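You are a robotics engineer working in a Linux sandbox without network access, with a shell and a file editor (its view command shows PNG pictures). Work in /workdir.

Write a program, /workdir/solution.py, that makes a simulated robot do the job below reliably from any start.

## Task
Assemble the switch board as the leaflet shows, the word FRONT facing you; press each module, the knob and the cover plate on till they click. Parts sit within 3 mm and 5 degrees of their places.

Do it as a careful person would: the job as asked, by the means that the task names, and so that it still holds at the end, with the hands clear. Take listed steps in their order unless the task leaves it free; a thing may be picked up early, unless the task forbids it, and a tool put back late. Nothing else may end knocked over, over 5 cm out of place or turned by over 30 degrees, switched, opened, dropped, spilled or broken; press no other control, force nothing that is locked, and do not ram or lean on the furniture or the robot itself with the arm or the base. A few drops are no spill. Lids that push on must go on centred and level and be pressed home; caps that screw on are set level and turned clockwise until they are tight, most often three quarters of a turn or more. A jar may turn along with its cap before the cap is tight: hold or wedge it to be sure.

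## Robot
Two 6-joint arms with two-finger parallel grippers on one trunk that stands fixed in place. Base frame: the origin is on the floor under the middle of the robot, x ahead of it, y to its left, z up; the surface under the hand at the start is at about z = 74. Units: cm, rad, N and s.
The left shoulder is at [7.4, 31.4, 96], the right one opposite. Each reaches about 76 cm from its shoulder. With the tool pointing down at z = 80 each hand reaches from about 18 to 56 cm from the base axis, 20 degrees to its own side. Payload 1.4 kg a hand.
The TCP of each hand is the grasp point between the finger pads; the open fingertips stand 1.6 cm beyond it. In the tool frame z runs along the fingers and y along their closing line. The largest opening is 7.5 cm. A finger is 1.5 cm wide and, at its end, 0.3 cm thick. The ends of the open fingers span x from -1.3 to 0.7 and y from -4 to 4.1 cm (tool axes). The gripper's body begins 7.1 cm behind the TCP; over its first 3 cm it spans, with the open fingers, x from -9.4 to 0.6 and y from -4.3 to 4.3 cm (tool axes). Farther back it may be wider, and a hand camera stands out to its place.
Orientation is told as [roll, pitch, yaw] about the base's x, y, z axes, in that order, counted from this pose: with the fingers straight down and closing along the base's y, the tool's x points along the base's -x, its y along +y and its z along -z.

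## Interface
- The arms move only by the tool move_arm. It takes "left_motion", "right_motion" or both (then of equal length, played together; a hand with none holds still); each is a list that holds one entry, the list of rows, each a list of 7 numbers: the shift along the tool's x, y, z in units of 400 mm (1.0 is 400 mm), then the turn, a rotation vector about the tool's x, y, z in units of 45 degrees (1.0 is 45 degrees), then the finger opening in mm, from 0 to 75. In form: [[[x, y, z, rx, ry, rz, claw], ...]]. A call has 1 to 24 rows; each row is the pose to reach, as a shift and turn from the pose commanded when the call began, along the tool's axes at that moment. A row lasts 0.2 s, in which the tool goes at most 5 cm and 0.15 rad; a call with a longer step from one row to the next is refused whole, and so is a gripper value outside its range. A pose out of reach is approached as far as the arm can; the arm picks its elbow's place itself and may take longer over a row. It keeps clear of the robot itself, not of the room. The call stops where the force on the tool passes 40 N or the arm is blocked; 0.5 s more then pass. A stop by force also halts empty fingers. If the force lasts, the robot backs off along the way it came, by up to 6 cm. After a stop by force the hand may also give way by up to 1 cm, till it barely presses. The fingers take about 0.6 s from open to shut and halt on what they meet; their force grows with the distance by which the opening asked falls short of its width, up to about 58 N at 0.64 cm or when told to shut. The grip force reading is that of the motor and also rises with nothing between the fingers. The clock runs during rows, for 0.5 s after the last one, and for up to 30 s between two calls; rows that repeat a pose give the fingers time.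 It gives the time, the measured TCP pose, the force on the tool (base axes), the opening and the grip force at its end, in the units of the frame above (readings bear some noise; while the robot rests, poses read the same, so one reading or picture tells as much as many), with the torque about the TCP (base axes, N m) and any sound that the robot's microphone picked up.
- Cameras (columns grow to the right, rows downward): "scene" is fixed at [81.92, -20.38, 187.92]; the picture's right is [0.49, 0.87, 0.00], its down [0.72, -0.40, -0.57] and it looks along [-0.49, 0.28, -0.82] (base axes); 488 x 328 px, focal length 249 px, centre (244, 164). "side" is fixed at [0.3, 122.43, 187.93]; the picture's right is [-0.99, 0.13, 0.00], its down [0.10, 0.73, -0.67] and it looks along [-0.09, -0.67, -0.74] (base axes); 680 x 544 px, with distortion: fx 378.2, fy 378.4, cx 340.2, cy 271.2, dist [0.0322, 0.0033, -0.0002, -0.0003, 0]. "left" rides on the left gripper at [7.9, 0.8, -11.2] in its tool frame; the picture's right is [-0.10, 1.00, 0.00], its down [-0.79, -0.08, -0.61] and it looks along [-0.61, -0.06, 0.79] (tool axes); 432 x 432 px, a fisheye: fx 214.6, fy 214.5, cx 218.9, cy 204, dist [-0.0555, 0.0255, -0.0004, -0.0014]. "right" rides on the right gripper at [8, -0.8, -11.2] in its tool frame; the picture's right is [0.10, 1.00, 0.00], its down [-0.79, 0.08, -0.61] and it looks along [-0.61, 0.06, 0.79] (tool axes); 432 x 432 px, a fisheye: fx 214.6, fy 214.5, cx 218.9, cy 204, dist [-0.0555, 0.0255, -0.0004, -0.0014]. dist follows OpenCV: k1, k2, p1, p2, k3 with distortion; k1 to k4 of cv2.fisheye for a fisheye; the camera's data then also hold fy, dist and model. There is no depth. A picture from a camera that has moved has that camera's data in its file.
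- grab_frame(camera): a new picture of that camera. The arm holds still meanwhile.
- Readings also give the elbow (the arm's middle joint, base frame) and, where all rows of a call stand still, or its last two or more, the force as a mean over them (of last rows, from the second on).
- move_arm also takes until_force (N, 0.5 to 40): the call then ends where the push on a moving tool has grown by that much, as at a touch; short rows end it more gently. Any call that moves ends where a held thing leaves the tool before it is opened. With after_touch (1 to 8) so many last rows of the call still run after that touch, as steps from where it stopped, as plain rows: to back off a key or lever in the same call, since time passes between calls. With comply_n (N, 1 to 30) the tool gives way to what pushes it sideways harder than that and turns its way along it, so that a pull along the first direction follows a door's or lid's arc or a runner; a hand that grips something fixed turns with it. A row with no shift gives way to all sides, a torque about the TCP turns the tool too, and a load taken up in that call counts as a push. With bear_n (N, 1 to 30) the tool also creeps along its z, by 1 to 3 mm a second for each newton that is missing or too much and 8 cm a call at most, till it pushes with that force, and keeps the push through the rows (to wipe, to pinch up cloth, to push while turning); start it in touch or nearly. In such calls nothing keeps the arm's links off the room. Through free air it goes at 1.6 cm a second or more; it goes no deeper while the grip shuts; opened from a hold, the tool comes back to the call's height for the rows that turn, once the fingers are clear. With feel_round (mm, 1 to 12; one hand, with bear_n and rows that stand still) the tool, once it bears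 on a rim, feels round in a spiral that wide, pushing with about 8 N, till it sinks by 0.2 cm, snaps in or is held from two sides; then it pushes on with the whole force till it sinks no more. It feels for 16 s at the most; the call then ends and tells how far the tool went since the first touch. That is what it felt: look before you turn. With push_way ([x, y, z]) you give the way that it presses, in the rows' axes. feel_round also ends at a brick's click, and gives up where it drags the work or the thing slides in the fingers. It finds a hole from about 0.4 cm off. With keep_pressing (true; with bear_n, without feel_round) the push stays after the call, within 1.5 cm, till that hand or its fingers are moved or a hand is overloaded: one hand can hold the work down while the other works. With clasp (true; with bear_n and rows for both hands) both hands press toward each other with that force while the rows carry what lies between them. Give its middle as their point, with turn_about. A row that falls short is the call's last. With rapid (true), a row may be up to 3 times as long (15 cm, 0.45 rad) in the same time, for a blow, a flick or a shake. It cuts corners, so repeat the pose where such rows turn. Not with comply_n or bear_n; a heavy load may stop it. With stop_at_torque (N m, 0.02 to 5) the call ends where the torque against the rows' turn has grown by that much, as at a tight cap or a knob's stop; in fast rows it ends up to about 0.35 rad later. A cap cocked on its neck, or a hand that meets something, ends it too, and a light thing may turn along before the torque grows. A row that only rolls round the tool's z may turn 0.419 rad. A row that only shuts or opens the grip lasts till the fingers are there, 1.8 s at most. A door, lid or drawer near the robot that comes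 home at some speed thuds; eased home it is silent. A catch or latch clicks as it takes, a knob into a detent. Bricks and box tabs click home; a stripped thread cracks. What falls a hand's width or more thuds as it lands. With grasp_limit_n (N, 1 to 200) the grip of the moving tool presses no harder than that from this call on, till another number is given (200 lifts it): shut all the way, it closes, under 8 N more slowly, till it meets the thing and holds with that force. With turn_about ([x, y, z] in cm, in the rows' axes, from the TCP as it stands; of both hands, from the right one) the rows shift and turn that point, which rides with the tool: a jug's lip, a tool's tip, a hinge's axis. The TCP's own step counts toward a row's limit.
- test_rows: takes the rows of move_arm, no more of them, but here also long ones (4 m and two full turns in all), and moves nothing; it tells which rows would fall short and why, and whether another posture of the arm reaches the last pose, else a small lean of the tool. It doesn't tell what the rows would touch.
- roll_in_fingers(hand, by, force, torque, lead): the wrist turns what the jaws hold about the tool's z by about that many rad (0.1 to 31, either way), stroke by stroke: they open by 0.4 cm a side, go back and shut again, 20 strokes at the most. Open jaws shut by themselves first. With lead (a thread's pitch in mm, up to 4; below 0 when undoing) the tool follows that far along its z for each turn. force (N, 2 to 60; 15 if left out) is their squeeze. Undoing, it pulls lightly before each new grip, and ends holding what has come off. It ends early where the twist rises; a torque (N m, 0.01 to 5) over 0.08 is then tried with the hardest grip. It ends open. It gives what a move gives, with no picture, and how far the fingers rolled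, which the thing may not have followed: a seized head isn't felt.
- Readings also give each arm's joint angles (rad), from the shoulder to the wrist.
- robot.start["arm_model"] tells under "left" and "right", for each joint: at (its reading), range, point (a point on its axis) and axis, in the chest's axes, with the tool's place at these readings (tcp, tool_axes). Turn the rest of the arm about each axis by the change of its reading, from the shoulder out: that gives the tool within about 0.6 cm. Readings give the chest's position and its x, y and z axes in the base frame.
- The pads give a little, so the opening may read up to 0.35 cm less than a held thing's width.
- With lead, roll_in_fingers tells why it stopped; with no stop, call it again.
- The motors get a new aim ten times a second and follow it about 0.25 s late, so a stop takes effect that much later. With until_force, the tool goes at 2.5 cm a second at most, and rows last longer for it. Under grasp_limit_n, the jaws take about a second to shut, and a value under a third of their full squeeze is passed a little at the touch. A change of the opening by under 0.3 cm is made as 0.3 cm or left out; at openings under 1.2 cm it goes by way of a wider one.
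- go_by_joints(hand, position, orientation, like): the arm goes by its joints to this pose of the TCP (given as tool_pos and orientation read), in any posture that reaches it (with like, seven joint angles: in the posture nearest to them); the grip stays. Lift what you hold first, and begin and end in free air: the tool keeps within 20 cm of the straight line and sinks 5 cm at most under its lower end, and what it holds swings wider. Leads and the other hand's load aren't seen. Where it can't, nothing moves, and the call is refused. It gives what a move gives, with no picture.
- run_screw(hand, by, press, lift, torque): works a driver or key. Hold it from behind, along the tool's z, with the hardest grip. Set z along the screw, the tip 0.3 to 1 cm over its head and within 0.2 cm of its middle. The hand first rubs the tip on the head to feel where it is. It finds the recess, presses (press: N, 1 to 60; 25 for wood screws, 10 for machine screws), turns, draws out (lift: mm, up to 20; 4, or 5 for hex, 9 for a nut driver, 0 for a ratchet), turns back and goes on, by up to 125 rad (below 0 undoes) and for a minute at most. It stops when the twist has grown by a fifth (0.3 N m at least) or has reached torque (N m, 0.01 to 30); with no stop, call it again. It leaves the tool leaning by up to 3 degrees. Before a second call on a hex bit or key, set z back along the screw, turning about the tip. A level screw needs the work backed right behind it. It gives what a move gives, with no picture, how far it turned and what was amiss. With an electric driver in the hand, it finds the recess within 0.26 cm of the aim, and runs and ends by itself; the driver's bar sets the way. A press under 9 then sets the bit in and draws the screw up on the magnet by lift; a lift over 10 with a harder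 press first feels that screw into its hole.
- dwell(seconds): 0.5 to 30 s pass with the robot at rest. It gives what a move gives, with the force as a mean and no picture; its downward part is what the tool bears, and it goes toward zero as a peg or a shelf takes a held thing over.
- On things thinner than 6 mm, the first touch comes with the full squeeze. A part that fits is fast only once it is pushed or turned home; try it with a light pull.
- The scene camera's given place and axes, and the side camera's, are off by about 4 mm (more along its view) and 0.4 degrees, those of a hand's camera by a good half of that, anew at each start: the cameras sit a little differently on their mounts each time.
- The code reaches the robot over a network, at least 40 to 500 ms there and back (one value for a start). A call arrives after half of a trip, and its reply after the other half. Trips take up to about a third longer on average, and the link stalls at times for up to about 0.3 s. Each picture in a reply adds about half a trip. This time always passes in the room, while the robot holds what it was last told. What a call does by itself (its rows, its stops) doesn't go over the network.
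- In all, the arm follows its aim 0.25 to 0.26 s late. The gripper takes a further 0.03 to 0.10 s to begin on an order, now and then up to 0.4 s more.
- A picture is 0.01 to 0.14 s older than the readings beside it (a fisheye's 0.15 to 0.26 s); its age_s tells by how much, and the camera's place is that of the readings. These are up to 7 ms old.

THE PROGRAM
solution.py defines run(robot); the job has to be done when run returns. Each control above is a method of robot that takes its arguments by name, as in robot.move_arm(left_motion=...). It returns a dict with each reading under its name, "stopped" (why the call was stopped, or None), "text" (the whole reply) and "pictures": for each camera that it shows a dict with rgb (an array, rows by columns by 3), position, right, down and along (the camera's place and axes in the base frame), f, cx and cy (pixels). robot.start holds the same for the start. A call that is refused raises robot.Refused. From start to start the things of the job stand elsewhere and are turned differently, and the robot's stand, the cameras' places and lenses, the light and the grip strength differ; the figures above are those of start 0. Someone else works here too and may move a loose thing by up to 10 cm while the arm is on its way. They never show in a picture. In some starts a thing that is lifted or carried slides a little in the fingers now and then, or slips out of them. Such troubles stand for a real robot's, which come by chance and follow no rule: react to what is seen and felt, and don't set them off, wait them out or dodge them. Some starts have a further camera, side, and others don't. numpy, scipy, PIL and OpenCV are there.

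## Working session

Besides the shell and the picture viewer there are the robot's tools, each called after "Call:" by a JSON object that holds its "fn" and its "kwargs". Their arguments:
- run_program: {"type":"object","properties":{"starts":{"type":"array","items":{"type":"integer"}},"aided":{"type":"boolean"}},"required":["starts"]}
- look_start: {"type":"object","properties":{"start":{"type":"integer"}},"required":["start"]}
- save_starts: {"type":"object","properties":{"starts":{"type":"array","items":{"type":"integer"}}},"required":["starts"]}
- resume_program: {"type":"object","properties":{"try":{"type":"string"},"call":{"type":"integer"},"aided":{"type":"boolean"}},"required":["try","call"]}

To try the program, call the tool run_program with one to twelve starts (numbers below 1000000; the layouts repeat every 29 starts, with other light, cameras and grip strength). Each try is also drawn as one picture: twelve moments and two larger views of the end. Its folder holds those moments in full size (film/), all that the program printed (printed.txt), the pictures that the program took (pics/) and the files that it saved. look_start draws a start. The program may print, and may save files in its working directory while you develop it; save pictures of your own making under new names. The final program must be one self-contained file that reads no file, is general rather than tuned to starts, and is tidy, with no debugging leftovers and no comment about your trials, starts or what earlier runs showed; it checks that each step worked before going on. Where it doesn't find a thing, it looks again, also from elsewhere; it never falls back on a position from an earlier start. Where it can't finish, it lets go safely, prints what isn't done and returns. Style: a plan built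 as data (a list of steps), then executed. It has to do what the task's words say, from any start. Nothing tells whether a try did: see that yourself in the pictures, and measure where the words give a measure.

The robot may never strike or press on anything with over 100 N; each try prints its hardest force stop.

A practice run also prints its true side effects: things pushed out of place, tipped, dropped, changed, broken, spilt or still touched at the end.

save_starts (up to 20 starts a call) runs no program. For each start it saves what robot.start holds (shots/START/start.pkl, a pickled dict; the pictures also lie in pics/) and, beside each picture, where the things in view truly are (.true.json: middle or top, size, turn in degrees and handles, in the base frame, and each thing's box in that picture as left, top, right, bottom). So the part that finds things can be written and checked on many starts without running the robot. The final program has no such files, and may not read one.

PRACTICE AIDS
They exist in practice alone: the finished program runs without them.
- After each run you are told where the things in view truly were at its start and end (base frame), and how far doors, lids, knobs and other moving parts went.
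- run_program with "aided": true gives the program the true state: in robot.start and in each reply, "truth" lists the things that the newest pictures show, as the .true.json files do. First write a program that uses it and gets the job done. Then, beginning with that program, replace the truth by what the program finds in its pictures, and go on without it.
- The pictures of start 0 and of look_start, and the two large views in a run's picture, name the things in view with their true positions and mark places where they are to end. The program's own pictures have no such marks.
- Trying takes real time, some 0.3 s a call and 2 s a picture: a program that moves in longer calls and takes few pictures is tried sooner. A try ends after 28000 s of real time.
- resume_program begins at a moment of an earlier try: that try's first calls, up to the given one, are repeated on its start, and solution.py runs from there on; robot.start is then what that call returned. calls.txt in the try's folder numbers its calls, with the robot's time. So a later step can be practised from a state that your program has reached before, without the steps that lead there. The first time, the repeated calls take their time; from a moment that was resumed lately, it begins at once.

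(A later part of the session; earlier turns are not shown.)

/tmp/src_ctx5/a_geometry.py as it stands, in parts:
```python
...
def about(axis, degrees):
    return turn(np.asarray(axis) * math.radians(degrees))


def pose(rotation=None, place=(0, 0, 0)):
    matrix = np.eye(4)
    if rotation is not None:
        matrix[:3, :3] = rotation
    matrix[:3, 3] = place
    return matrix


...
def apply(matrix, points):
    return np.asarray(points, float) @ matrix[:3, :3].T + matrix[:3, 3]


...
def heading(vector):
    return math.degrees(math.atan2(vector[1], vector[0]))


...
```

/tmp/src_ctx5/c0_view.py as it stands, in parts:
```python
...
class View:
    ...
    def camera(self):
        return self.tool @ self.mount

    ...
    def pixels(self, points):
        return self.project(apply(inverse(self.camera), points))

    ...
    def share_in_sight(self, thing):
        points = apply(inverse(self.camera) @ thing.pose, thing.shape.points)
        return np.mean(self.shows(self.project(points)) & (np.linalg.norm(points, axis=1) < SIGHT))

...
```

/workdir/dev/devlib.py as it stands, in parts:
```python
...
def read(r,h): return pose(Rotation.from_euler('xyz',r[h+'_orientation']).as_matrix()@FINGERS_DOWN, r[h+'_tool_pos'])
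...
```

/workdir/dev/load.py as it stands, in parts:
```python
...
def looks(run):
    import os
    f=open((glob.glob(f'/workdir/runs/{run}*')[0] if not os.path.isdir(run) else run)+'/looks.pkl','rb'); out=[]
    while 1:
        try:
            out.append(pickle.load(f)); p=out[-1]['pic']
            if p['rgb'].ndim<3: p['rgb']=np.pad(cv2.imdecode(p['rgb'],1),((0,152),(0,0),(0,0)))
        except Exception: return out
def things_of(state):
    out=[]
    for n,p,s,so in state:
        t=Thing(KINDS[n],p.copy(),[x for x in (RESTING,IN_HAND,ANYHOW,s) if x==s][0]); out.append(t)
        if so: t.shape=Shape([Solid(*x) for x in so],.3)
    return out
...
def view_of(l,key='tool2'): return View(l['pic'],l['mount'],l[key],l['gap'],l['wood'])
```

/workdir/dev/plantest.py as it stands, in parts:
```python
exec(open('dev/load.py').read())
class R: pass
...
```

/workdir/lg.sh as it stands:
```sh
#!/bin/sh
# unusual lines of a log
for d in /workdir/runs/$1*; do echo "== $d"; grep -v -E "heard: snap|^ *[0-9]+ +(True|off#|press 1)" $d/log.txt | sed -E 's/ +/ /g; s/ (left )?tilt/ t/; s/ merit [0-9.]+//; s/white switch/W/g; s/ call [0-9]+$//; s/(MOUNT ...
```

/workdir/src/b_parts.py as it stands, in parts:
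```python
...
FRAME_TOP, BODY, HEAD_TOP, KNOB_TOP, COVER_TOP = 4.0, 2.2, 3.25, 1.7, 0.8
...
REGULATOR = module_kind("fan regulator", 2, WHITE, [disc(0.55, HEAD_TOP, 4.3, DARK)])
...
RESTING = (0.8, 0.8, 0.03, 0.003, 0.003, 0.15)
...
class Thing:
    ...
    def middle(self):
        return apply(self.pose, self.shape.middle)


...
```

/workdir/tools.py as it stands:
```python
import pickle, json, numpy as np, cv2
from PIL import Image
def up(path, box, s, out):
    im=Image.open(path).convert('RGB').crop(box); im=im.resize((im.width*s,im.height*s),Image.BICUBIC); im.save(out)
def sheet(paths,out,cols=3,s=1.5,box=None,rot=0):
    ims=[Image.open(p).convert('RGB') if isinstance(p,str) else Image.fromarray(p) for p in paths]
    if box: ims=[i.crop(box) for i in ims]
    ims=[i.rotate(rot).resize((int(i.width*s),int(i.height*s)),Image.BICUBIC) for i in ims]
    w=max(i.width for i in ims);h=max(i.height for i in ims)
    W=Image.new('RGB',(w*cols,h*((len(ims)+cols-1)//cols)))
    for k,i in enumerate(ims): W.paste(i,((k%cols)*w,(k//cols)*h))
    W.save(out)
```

Call:
{"fn": "run_program", "kwargs": {"starts": [210,211,212,213,214,215]}}

```text
start 210: the program ran to its end; ended at 1502 s after 738 calls; force stops 0; side effects: none; picture: runs/033_start210/film.png
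truly, at the start (base frame, cm): switch board frame middle [57.1, -8.9, 76.0], turned -84.0 degrees; white switch module middle [49.2, 21.0, 75.5], turned -131.0 degrees; white switch module middle [36.0, 34.0, 75.1], turned 151.0 degrees; black blank module middle [46.5, 13.5, 75.4], turned 67.0 degrees; white switch module middle [54.8, 6.1, 75.5], turned -58.0 degrees; fan regulator module middle [58.9, 27.3, 76.5], turned 84.0 degrees; green pilot light module middle [45.7, 6.1, 75.4], turned 81.0 degrees; red switch module middle [52.8, 13.8, 76.1], turned -90.0 degrees; three-pin outlet module middle [60.2, 18.2, 76.0], turned 109.0 degrees; white switch module middle [42.8, 22.4, 75.5], turned 3.0 degrees; black blank module middle [43.6, 26.5, 75.4], turned 87.0 degrees; round fan knob middle [61.8, 7.2, 75.2], turned 110.0 degrees; brown cover plate middle [52.7, -33.0, 76.6], turned -93.0 degrees; cover tray middle [52.7, -33.0, 75.1], turned -93.0 degrees; yellow t-shirt middle [40.4, 66.7, 76.8], its own corners (two of the hem, then the upper outer ends) [[38.1, 61.6, 74.1], [32.6, 71.8, 74.2], [32.2, 71.1, 74.2], [45.1, 64.3, 74.1]], the middle of its top edge [46.2, 71.5, 74.5], 19% lying open
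truly, at the end (base frame, cm): switch board frame middle [31.3, 6.6, 76.0], turned -90.0 degrees; white switch module middle [35.0, 10.0, 77.6], turned 90.0 degrees; white switch module middle [35.0, 12.2, 77.5], turned 91.0 degrees; black blank module middle [35.1, 7.7, 77.5], turned 90.0 degrees; white switch module middle [35.1, 5.5, 77.6], turned 90.0 degrees; fan regulator module middle [35.2, 2.1, 78.0], turned -89.0 degrees; green pilot light module middle [27.4, 12.2, 77.5], turned 91.0 degrees; red switch module middle [27.4, 9.9, 77.5], turned 90.0 degrees; three-pin outlet module middle [27.4, 6.6, 77.5], turned -89.0 degrees; white switch module middle [27.4, 3.2, 77.6], turned 90.0 degrees; black blank module middle [27.4, 0.9, 77.5], turned 91.0 degrees; round fan knob middle [35.2, 2.1, 80.0], turned 5.0 degrees; brown cover plate middle [31.3, 6.6, 78.4], turned -89.0 degrees; yellow t-shirt middle [40.4, 66.7, 76.8], its own corners (two of the hem, then the upper outer ends) [[38.1, 61.6, 74.1], [32.6, 71.8, 74.2], [32.2, 71.1, 74.2], [45.1, 64.3, 74.1]], the middle of its top edge [46.2, 71.5, 74.5], 19% lying open; cover tray middle [52.7, -33.0, 75.1], turned -93.0 degrees; module tray middle [52.8, 16.8, 74.7], turned -90.0 degrees
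The switch board is assembled.

start 211: the program ran to its end; ended at 1235 s after 684 calls; force stops 0; side effects: none; picture: runs/033_start211/film.png
truly, at the start (base frame, cm): switch board frame middle [49.7, -8.4, 76.0], turned -11.0 degrees; white switch module middle [50.1, 19.6, 75.5], turned 111.0 degrees; white switch module middle [44.6, 25.8, 76.1], turned -90.0 degrees; black blank module middle [47.1, 7.4, 75.4], turned 48.0 degrees; white switch module middle [52.8, 7.8, 76.1], turned -90.0 degrees; fan regulator module middle [60.3, 23.5, 76.5], turned 111.0 degrees; green pilot light module middle [26.9, 23.7, 75.0], turned 137.0 degrees; red switch module middle [51.2, 12.0, 75.5], turned -79.0 degrees; three-pin outlet module middle [61.0, 16.3, 76.0], turned -90.0 degrees; white switch module middle [43.6, 19.6, 75.5], turned 106.0 degrees; black blank module middle [52.8, 25.8, 76.0], turned -90.0 degrees; round fan knob middle [61.4, 10.1, 75.2], turned 67.0 degrees; brown cover plate middle [51.9, -33.7, 76.6], turned -85.0 degrees; yellow t-shirt middle [40.4, 66.7, 76.8], its own corners (two of the hem, then the upper outer ends) [[38.1, 61.6, 74.1], [32.6, 71.8, 74.2], [32.2, 71.1, 74.2], [45.1, 64.3, 74.1]], the middle of its top edge [46.2, 71.5, 74.5], 19% lying open; cover tray middle [51.9, -33.7, 75.1], turned -85.0 degrees; module tray middle [52.8, 16.8, 74.7], turned -90.0 degrees
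truly, at the end (base frame, cm): switch board frame middle [30.3, 6.8, 76.0], turned -91.0 degrees; white switch module middle [34.2, 10.1, 77.6], turned 88.0 degrees; white switch module middle [34.3, 12.3, 77.5], turned 89.0 degrees; black blank module middle [26.3, 1.2, 77.5], turned 89.0 degrees; white switch module middle [26.4, 3.5, 77.6], turned 89.0 degrees; fan regulator module middle [34.0, 2.2, 78.0], turned -92.0 degrees; green pilot light module middle [26.5, 12.5, 77.5], turned 88.0 degrees; red switch module middle [26.5, 10.2, 77.6], turned 89.0 degrees; three-pin outlet module middle [26.5, 6.9, 77.5], turned -92.0 degrees; white switch module middle [34.1, 5.6, 77.5], turned 88.0 degrees; black blank module middle [34.1, 7.8, 77.5], turned 89.0 degrees; round fan knob middle [34.0, 2.2, 80.0], turned -9.0 degrees; brown cover plate middle [30.3, 6.8, 78.4], turned 89.0 degrees; yellow t-shirt middle [40.4, 66.7, 76.8], its own corners (two of the hem, then the upper outer ends) [[38.1, 61.6, 74.1], [32.6, 71.8, 74.2], [32.2, 71.1, 74.2], [45.1, 64.3, 74.1]], the middle of its top edge [46.2, 71.5, 74.5], 19% lying open; cover tray middle [51.9, -33.7, 75.1], turned -85.0 degrees; module tray middle [52.8, 16.8, 74.7], turned -90.0 degrees
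The switch board is assembled.

start 212: the program ran to its end; ended at 677 s after 383 calls; force stops 3, the hardest at 42 N; side effects: none; picture: runs/033_start212/film.png
truly, at the start (base frame, cm): switch board frame middle [55.2, 1.0, 76.0], turned -86.0 degrees; white switch module middle [57.2, 28.5, 76.1], turned -89.0 degrees; white switch module middle [48.8, 34.3, 76.1], turned -89.0 degrees; black blank module middle [47.1, 22.7, 75.4], turned 172.0 degrees; white switch module middle [58.7, 17.8, 75.5], turned -105.0 degrees; fan regulator module middle [65.1, 36.1, 76.5], turned -159.0 degrees; green pilot light module middle [50.5, 15.0, 75.4], turned 79.0 degrees; red switch module middle [57.3, 22.5, 76.1], turned -89.0 degrees; three-pin outlet module middle [65.4, 25.2, 76.0], turned -89.0 degrees; white switch module middle [48.6, 28.9, 75.5], turned -60.0 degrees; black blank module middle [57.0, 34.5, 76.0], turned -89.0 degrees; round fan knob middle [65.6, 16.7, 75.2], turned -89.0 degrees; brown cover plate middle [57.5, -24.2, 76.6], turned -92.0 degrees; module tray middle [57.2, 25.5, 74.7], turned -89.0 degrees; cover tray middle [57.5, -24.2, 75.1], turned -92.0 degrees
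truly, at the end (base frame, cm): switch board frame middle [31.3, 7.0, 76.0], turned -91.0 degrees; white switch module middle [35.2, 10.3, 77.6], turned 88.0 degrees; white switch module middle [35.3, 12.5, 77.6], turned 89.0 degrees; black blank module middle [47.1, 22.7, 75.4], turned 172.0 degrees; white switch module middle [58.7, 17.8, 75.5], turned -105.0 degrees; fan regulator module middle [34.8, 2.3, 79.6], turned -1.0 degrees; green pilot light module middle [50.5, 15.0, 75.4], turned 79.0 degrees; red switch module middle [57.3, 22.5, 76.1], turned -89.0 degrees; three-pin outlet module middle [65.4, 25.2, 76.0], turned -89.0 degrees; white switch module middle [35.1, 5.8, 77.6], turned 89.0 degrees; black blank module middle [35.2, 8.0, 77.5], turned -91.0 degrees; round fan knob middle [65.6, 16.7, 75.2], turned -89.0 degrees; brown cover plate middle [57.5, -24.2, 76.6], turned -92.0 degrees; module tray middle [57.2, 25.5, 74.7], turned -89.0 degrees; cover tray middle [57.5, -24.2, 75.1], turned -92.0 degrees; yellow t-shirt middle [45.4, 76.7, 76.8], its own corners (two of the hem, then the upper outer ends) [[43.1, 71.6, 74.1], [37.6, 81.8, 74.2], [37.2, 81.1, 74.2], [50.1, 74.3, 74.1]], the middle of its top edge [51.2, 81.5, 74.5], 19% lying open
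Stopped, as the fan regulator did not click. Not done: fan regulator, pilot light, red switch, outlet, white switch, blank, knob, cover

start 213: the program ran to its end; ended at 653 s after 310 calls; force stops 0; side effects: sb fan4 is still touched; picture: runs/033_start213/film.png
truly, at the start (base frame, cm): switch board frame middle [56.7, -4.5, 76.0], turned -166.0 degrees; white switch module middle [52.4, 24.2, 76.1], turned -86.0 degrees; white switch module middle [43.9, 31.7, 75.5], turned -90.0 degrees; black blank module middle [44.6, 17.6, 76.0], turned -86.0 degrees; white switch module middle [53.2, 12.2, 76.1], turned -86.0 degrees; fan regulator module middle [58.5, 28.3, 76.5], turned -160.0 degrees; green pilot light module middle [47.1, 10.6, 75.4], turned 49.0 degrees; red switch module middle [52.8, 18.2, 76.1], turned -86.0 degrees; three-pin outlet module middle [60.8, 21.2, 76.0], turned -86.0 degrees; white switch module middle [45.3, 22.0, 75.5], turned -96.0 degrees; black blank module middle [52.0, 30.1, 76.0], turned -86.0 degrees; round fan knob middle [59.8, 11.9, 75.2], turned 74.0 degrees; brown cover plate middle [52.7, -30.8, 76.6], turned -85.0 degrees; cover tray middle [52.7, -30.8, 75.1], turned -85.0 degrees; yellow t-shirt middle [40.4, 71.7, 76.8], its own corners (two of the hem, then the upper outer ends) [[38.1, 66.6, 74.1], [32.6, 76.8, 74.2], [32.2, 76.1, 74.2], [45.1, 69.3, 74.1]], the middle of its top edge [46.2, 76.5, 74.5], 19% lying open
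truly, at the end (base frame, cm): switch board frame middle [31.2, 5.6, 76.0], turned -92.0 degrees; white switch module middle [35.2, 11.0, 77.6], turned -92.0 degrees; white switch module middle [35.0, 4.3, 77.5], turned 88.0 degrees; black blank module middle [35.0, 6.6, 77.5], turned -93.0 degrees; white switch module middle [53.2, 11.8, 76.1], turned -85.0 degrees; fan regulator module middle [27.9, 43.9, 94.6], turned 109.0 degrees; green pilot light module middle [43.7, 13.6, 75.4], turned -35.0 degrees; red switch module middle [52.8, 17.8, 76.1], turned -86.0 degrees; three-pin outlet module middle [60.8, 20.9, 76.0], turned -86.0 degrees; white switch module middle [35.1, 8.8, 77.6], turned 88.0 degrees; black blank module middle [51.9, 29.7, 76.0], turned -85.0 degrees; round fan knob middle [59.9, 11.6, 75.2], turned 74.0 degrees; brown cover plate middle [52.7, -30.8, 76.6], turned -85.0 degrees; cover tray middle [52.7, -30.8, 75.1], turned -85.0 degrees; yellow t-shirt middle [40.4, 71.7, 76.8], its own corners (two of the hem, then the upper outer ends) [[38.1, 66.6, 74.1], [32.6, 76.8, 74.2], [32.2, 76.1, 74.2], [45.1, 69.3, 74.1]], the middle of its top edge [46.2, 76.5, 74.5], 19% lying open; module tray middle [52.6, 20.8, 74.7], turned -86.0 degrees
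Stopped, as a pose is out of the left arm's reach. Not done: fan regulator, pilot light, red switch, outlet, white switch, blank, knob, cover

start 214: the program ran to its end; ended at 1097 s after 609 calls; force stops 0; side effects: none; picture: runs/033_start214/film.png
truly, at the start (base frame, cm): switch board frame middle [50.0, -2.7, 76.0], turned -91.0 degrees; white switch module middle [50.8, 23.8, 75.5], turned 13.0 degrees; white switch module middle [54.7, 31.5, 75.5], turned -44.0 degrees; black blank module middle [46.8, 30.4, 75.4], turned -135.0 degrees; white switch module middle [52.8, 12.8, 76.1], turned -90.0 degrees; fan regulator module middle [61.0, 29.8, 76.5], turned -90.0 degrees; green pilot light module middle [44.6, 12.8, 76.0], turned -90.0 degrees; red switch module middle [52.8, 18.8, 76.1], turned -90.0 degrees; three-pin outlet module middle [61.0, 21.3, 76.0], turned -90.0 degrees; white switch module middle [44.6, 24.8, 76.1], turned -90.0 degrees; black blank module middle [58.6, 39.6, 75.0], turned 95.0 degrees; round fan knob middle [61.0, 12.8, 75.2], turned -90.0 degrees; brown cover plate middle [52.2, -28.6, 76.6], turned -99.0 degrees; yellow t-shirt middle [40.4, 71.7, 76.8], its own corners (two of the hem, then the upper outer ends) [[38.1, 66.6, 74.1], [32.6, 76.8, 74.2], [32.2, 76.1, 74.2], [45.1, 69.3, 74.1]], the middle of its top edge [46.2, 76.5, 74.5], 19% lying open; cover tray middle [52.2, -28.6, 75.1], turned -99.0 degrees; module tray middle [52.8, 21.8, 74.7], turned -90.0 degrees
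truly, at the end (base frame, cm): switch board frame middle [31.2, 7.2, 76.0], turned -91.0 degrees; white switch module middle [35.0, 6.0, 77.6], turned 89.0 degrees; white switch module middle [27.3, 3.9, 77.6], turned 89.0 degrees; black blank module middle [35.1, 8.3, 77.5], turned 89.0 degrees; white switch module middle [35.1, 12.8, 77.6], turned 89.0 degrees; fan regulator module middle [35.0, 2.7, 78.0], turned 89.0 degrees; green pilot light module middle [27.5, 12.9, 77.4], turned -91.0 degrees; red switch module middle [27.4, 10.6, 77.6], turned 89.0 degrees; three-pin outlet module middle [27.4, 7.2, 77.5], turned -91.0 degrees; white switch module middle [35.1, 10.5, 77.6], turned 89.0 degrees; black blank module middle [27.4, 1.6, 77.4], turned 89.0 degrees; round fan knob middle [35.0, 2.7, 80.0], turned 179.0 degrees; brown cover plate middle [31.2, 7.2, 78.4], turned -90.0 degrees; cover tray middle [52.2, -28.6, 75.1], turned -99.0 degrees; yellow t-shirt middle [40.4, 71.7, 76.8], its own corners (two of the hem, then the upper outer ends) [[38.1, 66.6, 74.1], [32.6, 76.8, 74.2], [32.2, 76.1, 74.2], [45.1, 69.3, 74.1]], the middle of its top edge [46.2, 76.5, 74.5], 19% lying open; module tray middle [52.8, 21.8, 74.7], turned -90.0 degrees
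The switch board is assembled.

start 215: the program ran to its end; ended at 879 s after 465 calls; force stops 0; side effects: none; picture: runs/033_start215/film.png
truly, at the start (base frame, cm): switch board frame middle [52.6, -2.8, 76.0], turned -90.0 degrees; white switch module middle [52.8, 24.8, 76.1], turned -90.0 degrees; white switch module middle [42.7, 30.9, 75.5], turned -6.0 degrees; black blank module middle [34.2, 34.6, 75.0], turned -136.0 degrees; white switch module middle [45.9, 18.2, 75.5], turned 56.0 degrees; fan regulator module middle [61.6, 30.9, 76.5], turned -157.0 degrees; green pilot light module middle [44.6, 12.8, 76.0], turned -90.0 degrees; red switch module middle [54.1, 17.5, 75.5], turned -38.0 degrees; three-pin outlet module middle [62.3, 23.6, 76.0], turned 101.0 degrees; white switch module middle [43.1, 24.0, 75.5], turned 127.0 degrees; black blank module middle [54.9, 33.0, 75.4], turned 80.0 degrees; round fan knob middle [62.5, 15.2, 75.2], turned 24.0 degrees; brown cover plate middle [52.2, -27.7, 76.6], turned -90.0 degrees; module tray middle [52.8, 21.8, 74.7], turned -90.0 degrees; cover tray middle [52.2, -27.7, 75.1], turned -90.0 degrees
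truly, at the end (base frame, cm): switch board frame middle [30.6, 6.5, 76.0], turned -93.0 degrees; white switch module middle [34.6, 12.0, 77.6], turned 87.0 degrees; white switch module middle [42.7, 30.9, 75.5], turned -6.0 degrees; black blank module middle [34.4, 7.5, 77.5], turned 88.0 degrees; white switch module middle [34.5, 9.7, 77.6], turned 88.0 degrees; fan regulator module middle [33.8, 1.3, 79.8], turned -9.0 degrees; green pilot light module middle [44.6, 12.8, 76.0], turned -90.0 degrees; red switch module middle [54.1, 17.5, 75.5], turned -38.0 degrees; three-pin outlet module middle [62.3, 23.6, 76.0], turned 102.0 degrees; white switch module middle [34.3, 5.2, 77.6], turned 88.0 degrees; black blank module middle [54.9, 33.0, 75.4], turned 80.0 degrees; round fan knob middle [62.5, 15.2, 75.2], turned 24.0 degrees; brown cover plate middle [52.2, -27.7, 76.6], turned -90.0 degrees; yellow t-shirt middle [40.4, 71.7, 76.8], its own corners (two of the hem, then the upper outer ends) [[38.1, 66.6, 74.1], [32.6, 76.8, 74.2], [32.2, 76.1, 74.2], [45.1, 69.3, 74.1]], the middle of its top edge [46.2, 76.5, 74.5], 19% lying open; cover tray middle [52.2, -27.7, 75.1], turned -90.0 degrees; module tray middle [52.8, 21.8, 74.7], turned -90.0 degrees
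Stopped, as the fan regulator is nowhere to be seen. Not done: fan regulator, pilot light, red switch, outlet, white switch, blank, knob, cover
```

```bash
cd /workdir; ./lg.sh 033 'TROUBLE|False|call [0-9]+ |END|press 0|fallen' 140; grep -h -B6 "MOUNT cover" runs/033*/log.txt | grep off# | uniq -f2 | cut -c1-80
```

```text
== /workdir/runs/033_start210
1377 call 681 stopped in row 18 (right hand): the held thing left the tool; the commanded pose is now the measured one ['stopped in row 18 (
1377 TROUBLE the right arm was stopped short
1377 fallen [31.92 5.05 83.05 -0.14 0.3 89.59] (array([31.68, 1.91, 79.77, 1.84, -0.13, 90.36]), (array([313]), array([0.56])))
1377 TROUBLE the cover slipped out of the fingers
1501 END cpu 82
== /workdir/runs/033_start211
1235 END cpu 68
== /workdir/runs/033_start212
 461 call 243 stopped in row 4 (left hand): the arm was blocked (hand on something outside); the commanded pose is now the measured one ['st
 461 TROUBLE the left arm was stopped short
 463 press 0 7 [-0.05 -0.21 -2.16 0.22 0.13 0.33]
 465 TROUBLE the fan regulator did not click
 487 call 260 stopped in row 3 (left hand): the force on the tool passed its limit at 41 N (the readings are from after the stop); the comma
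 487 TROUBLE the left arm was stopped short
 488 press 0 8 [-0.12 -0.03 -2.72 -0.11 -0.2 0.14]
 490 TROUBLE the fan regulator did not click
 543 call 297 stopped in row 4 (left hand): the arm was blocked (hand on something outside); the commanded pose is now the measured one ['st
 543 TROUBLE the left arm was stopped short
 544 press 0 7 [-0.05 -0.14 -2.13 -0.08 0.24 0.26]
 546 TROUBLE the fan regulator did not click
 569 call 314 stopped in row 3 (left hand): the force on the tool passed its limit at 42 N (the readings are from after the stop); the comma
 569 TROUBLE the left arm was stopped short
 570 press 0 8 [-0.14 -0.03 -2.8 -0.14 -0.18 -0.05]
 572 TROUBLE the fan regulator did not click
 639 call 360 stopped in row 4 (left hand): the arm was blocked (hand on something outside); the commanded pose is now the measured one ['st
 639 TROUBLE the left arm was stopped short
 640 press 0 7 [ 0.02 -0.18 -2.14 -0.14 0.39 0.12]
 642 TROUBLE the fan regulator did not click
 663 call 376 stopped in row 4 (left hand): the force on the tool passed its limit at 40 N (the readings are from after the stop); the comma
 663 TROUBLE the left arm was stopped short
 665 press 0 7 [-0.11 -0.03 -2.77 -0.19 -0.37 0.11]
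 667 TROUBLE the fan regulator did not click
 677 END cpu 33
== /workdir/runs/033_start213
 364 False 5.56 
 611 TROUBLE the fan regulator won't go into its slot
 614 TROUBLE a pose is out of the left arm's reach
 616 TROUBLE a pose is out of the left arm's reach
 619 TROUBLE a pose is out of the left arm's reach
 623 TROUBLE a pose is out of the left arm's reach
 626 TROUBLE a pose is out of the left arm's reach
 629 TROUBLE a pose is out of the left arm's reach
 632 TROUBLE a pose is out of the left arm's reach
 634 TROUBLE a pose is out of the left arm's reach
 637 TROUBLE a pose is out of the left arm's reach
 640 TROUBLE a pose is out of the left arm's reach
 642 TROUBLE a pose is out of the left arm's reach
 653 END cpu 38
== /workdir/runs/033_start214
1097 END cpu 54
== /workdir/runs/033_start215
 565 press 0 9 [ -2.19 2.32 -10.82 -10.62 -4.12 0.9 ]
 569 TROUBLE the fan regulator did not click
 572 call 303 None ['left hand out of reach, approached as far as the arm can: row 11 (row 11: joint 4 at its end (1 is at the shoulder); sh
 572 TROUBLE the left arm was stopped short
 593 call 315 stopped in row 4 (left hand): the arm was blocked (hand on something outside); the commanded pose is now the measured one ['st
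 593 TROUBLE the left arm was stopped short
 594 press 0 7 [-0.12 0.02 -2.67 -0.36 -0.16 0.24]
 597 TROUBLE the fan regulator did not click
 655 press 0 9 [ -2.08 2.38 -10.77 -10.5 -4.21 0.94]
 658 TROUBLE the fan regulator did not click
 662 call 358 None ['left hand out of reach, approached as far as the arm can: row 11 (row 11: joint 4 at its end (1 is at the shoulder); sh
 662 TROUBLE the left arm was stopped short
 683 call 370 stopped in row 4 (left hand): the arm was blocked (hand on something outside); the commanded pose is now the measured one ['st
 683 TROUBLE the left arm was stopped short
 684 press 0 7 [-0.17 0.08 -2.64 -0.43 -0.32 0.17]
 686 TROUBLE the fan regulator did not click
 748 TROUBLE the fan regulator won't go into its slot
 789 False 6.7 
 818 False 6.7 
 873 TROUBLE the fan regulator is nowhere to be seen
 879 END cpu 58
1469    off#240 [ 0.22 -0.01  1.28 -6.55  0.36 -0.18]
1477    off#240 [-0.   0.   0.6  0.   0.   0. ]
1204    off#220 [ 0.21 -0.07  1.33 -7.52 -0.31  0.28]
1211    off#220 [0.  0.  0.6 0.  0.  0. ]
1069    off#191 [ 0.25 -0.09  1.09 -7.03  0.4   0.1 ]
1075    off#191 [0.  0.  0.6 0.  0.  0. ]
```

```bash
cd /workdir && cat > dev/reg.py <<'EOF'
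exec(open('dev/load.py').read())
ims=[]
for run,true in (('033_start212',-159),('033_start213',-160),('033_start214',-90),('033_start210',84),('033_start211',111)):
    Ls=looks(run); c=[]
    for i,l in enumerate(Ls):
        T=[t for t in things_of(l['after']) if t.kind is REGULATOR and t.slack is RESTING]
        if T and T[0].middle[0]>50:
            v=view_of(l); d=np.linalg.norm(v.camera[:3,3]-T[0].middle)
            if v.share_in_sight(T[0])>.7: c.append((d,i,v,T[0]))
    c.sort(key=lambda e:e[0])
    for d,i,v,t in (c[1],c[2],c[len(c)//2]):
        yaw=heading(t.pose[:3,0]); k=round((true-yaw)/90); P=t.pose@pose(about(Z,90*k))
        g=np.linspace(-3,3,240); G=np.stack([*np.meshgrid(g,-g),np.full((240,240),HEAD_TOP)],-1)
        px=v.pixels(apply(P,G)).astype(np.float32); im=cv2.remap(v.rgb,px[...,0],px[...,1],cv2.INTER_CUBIC).copy()
        cv2.putText(im,f'{run[-3:]} #{i} d{d:.0f}',(2,14),0,.5,(255,255,0),1); ims.append(im)
sheet(ims,'v/a.png',6,1)
EOF
python dev/reg.py
```

```text
(no output)
```

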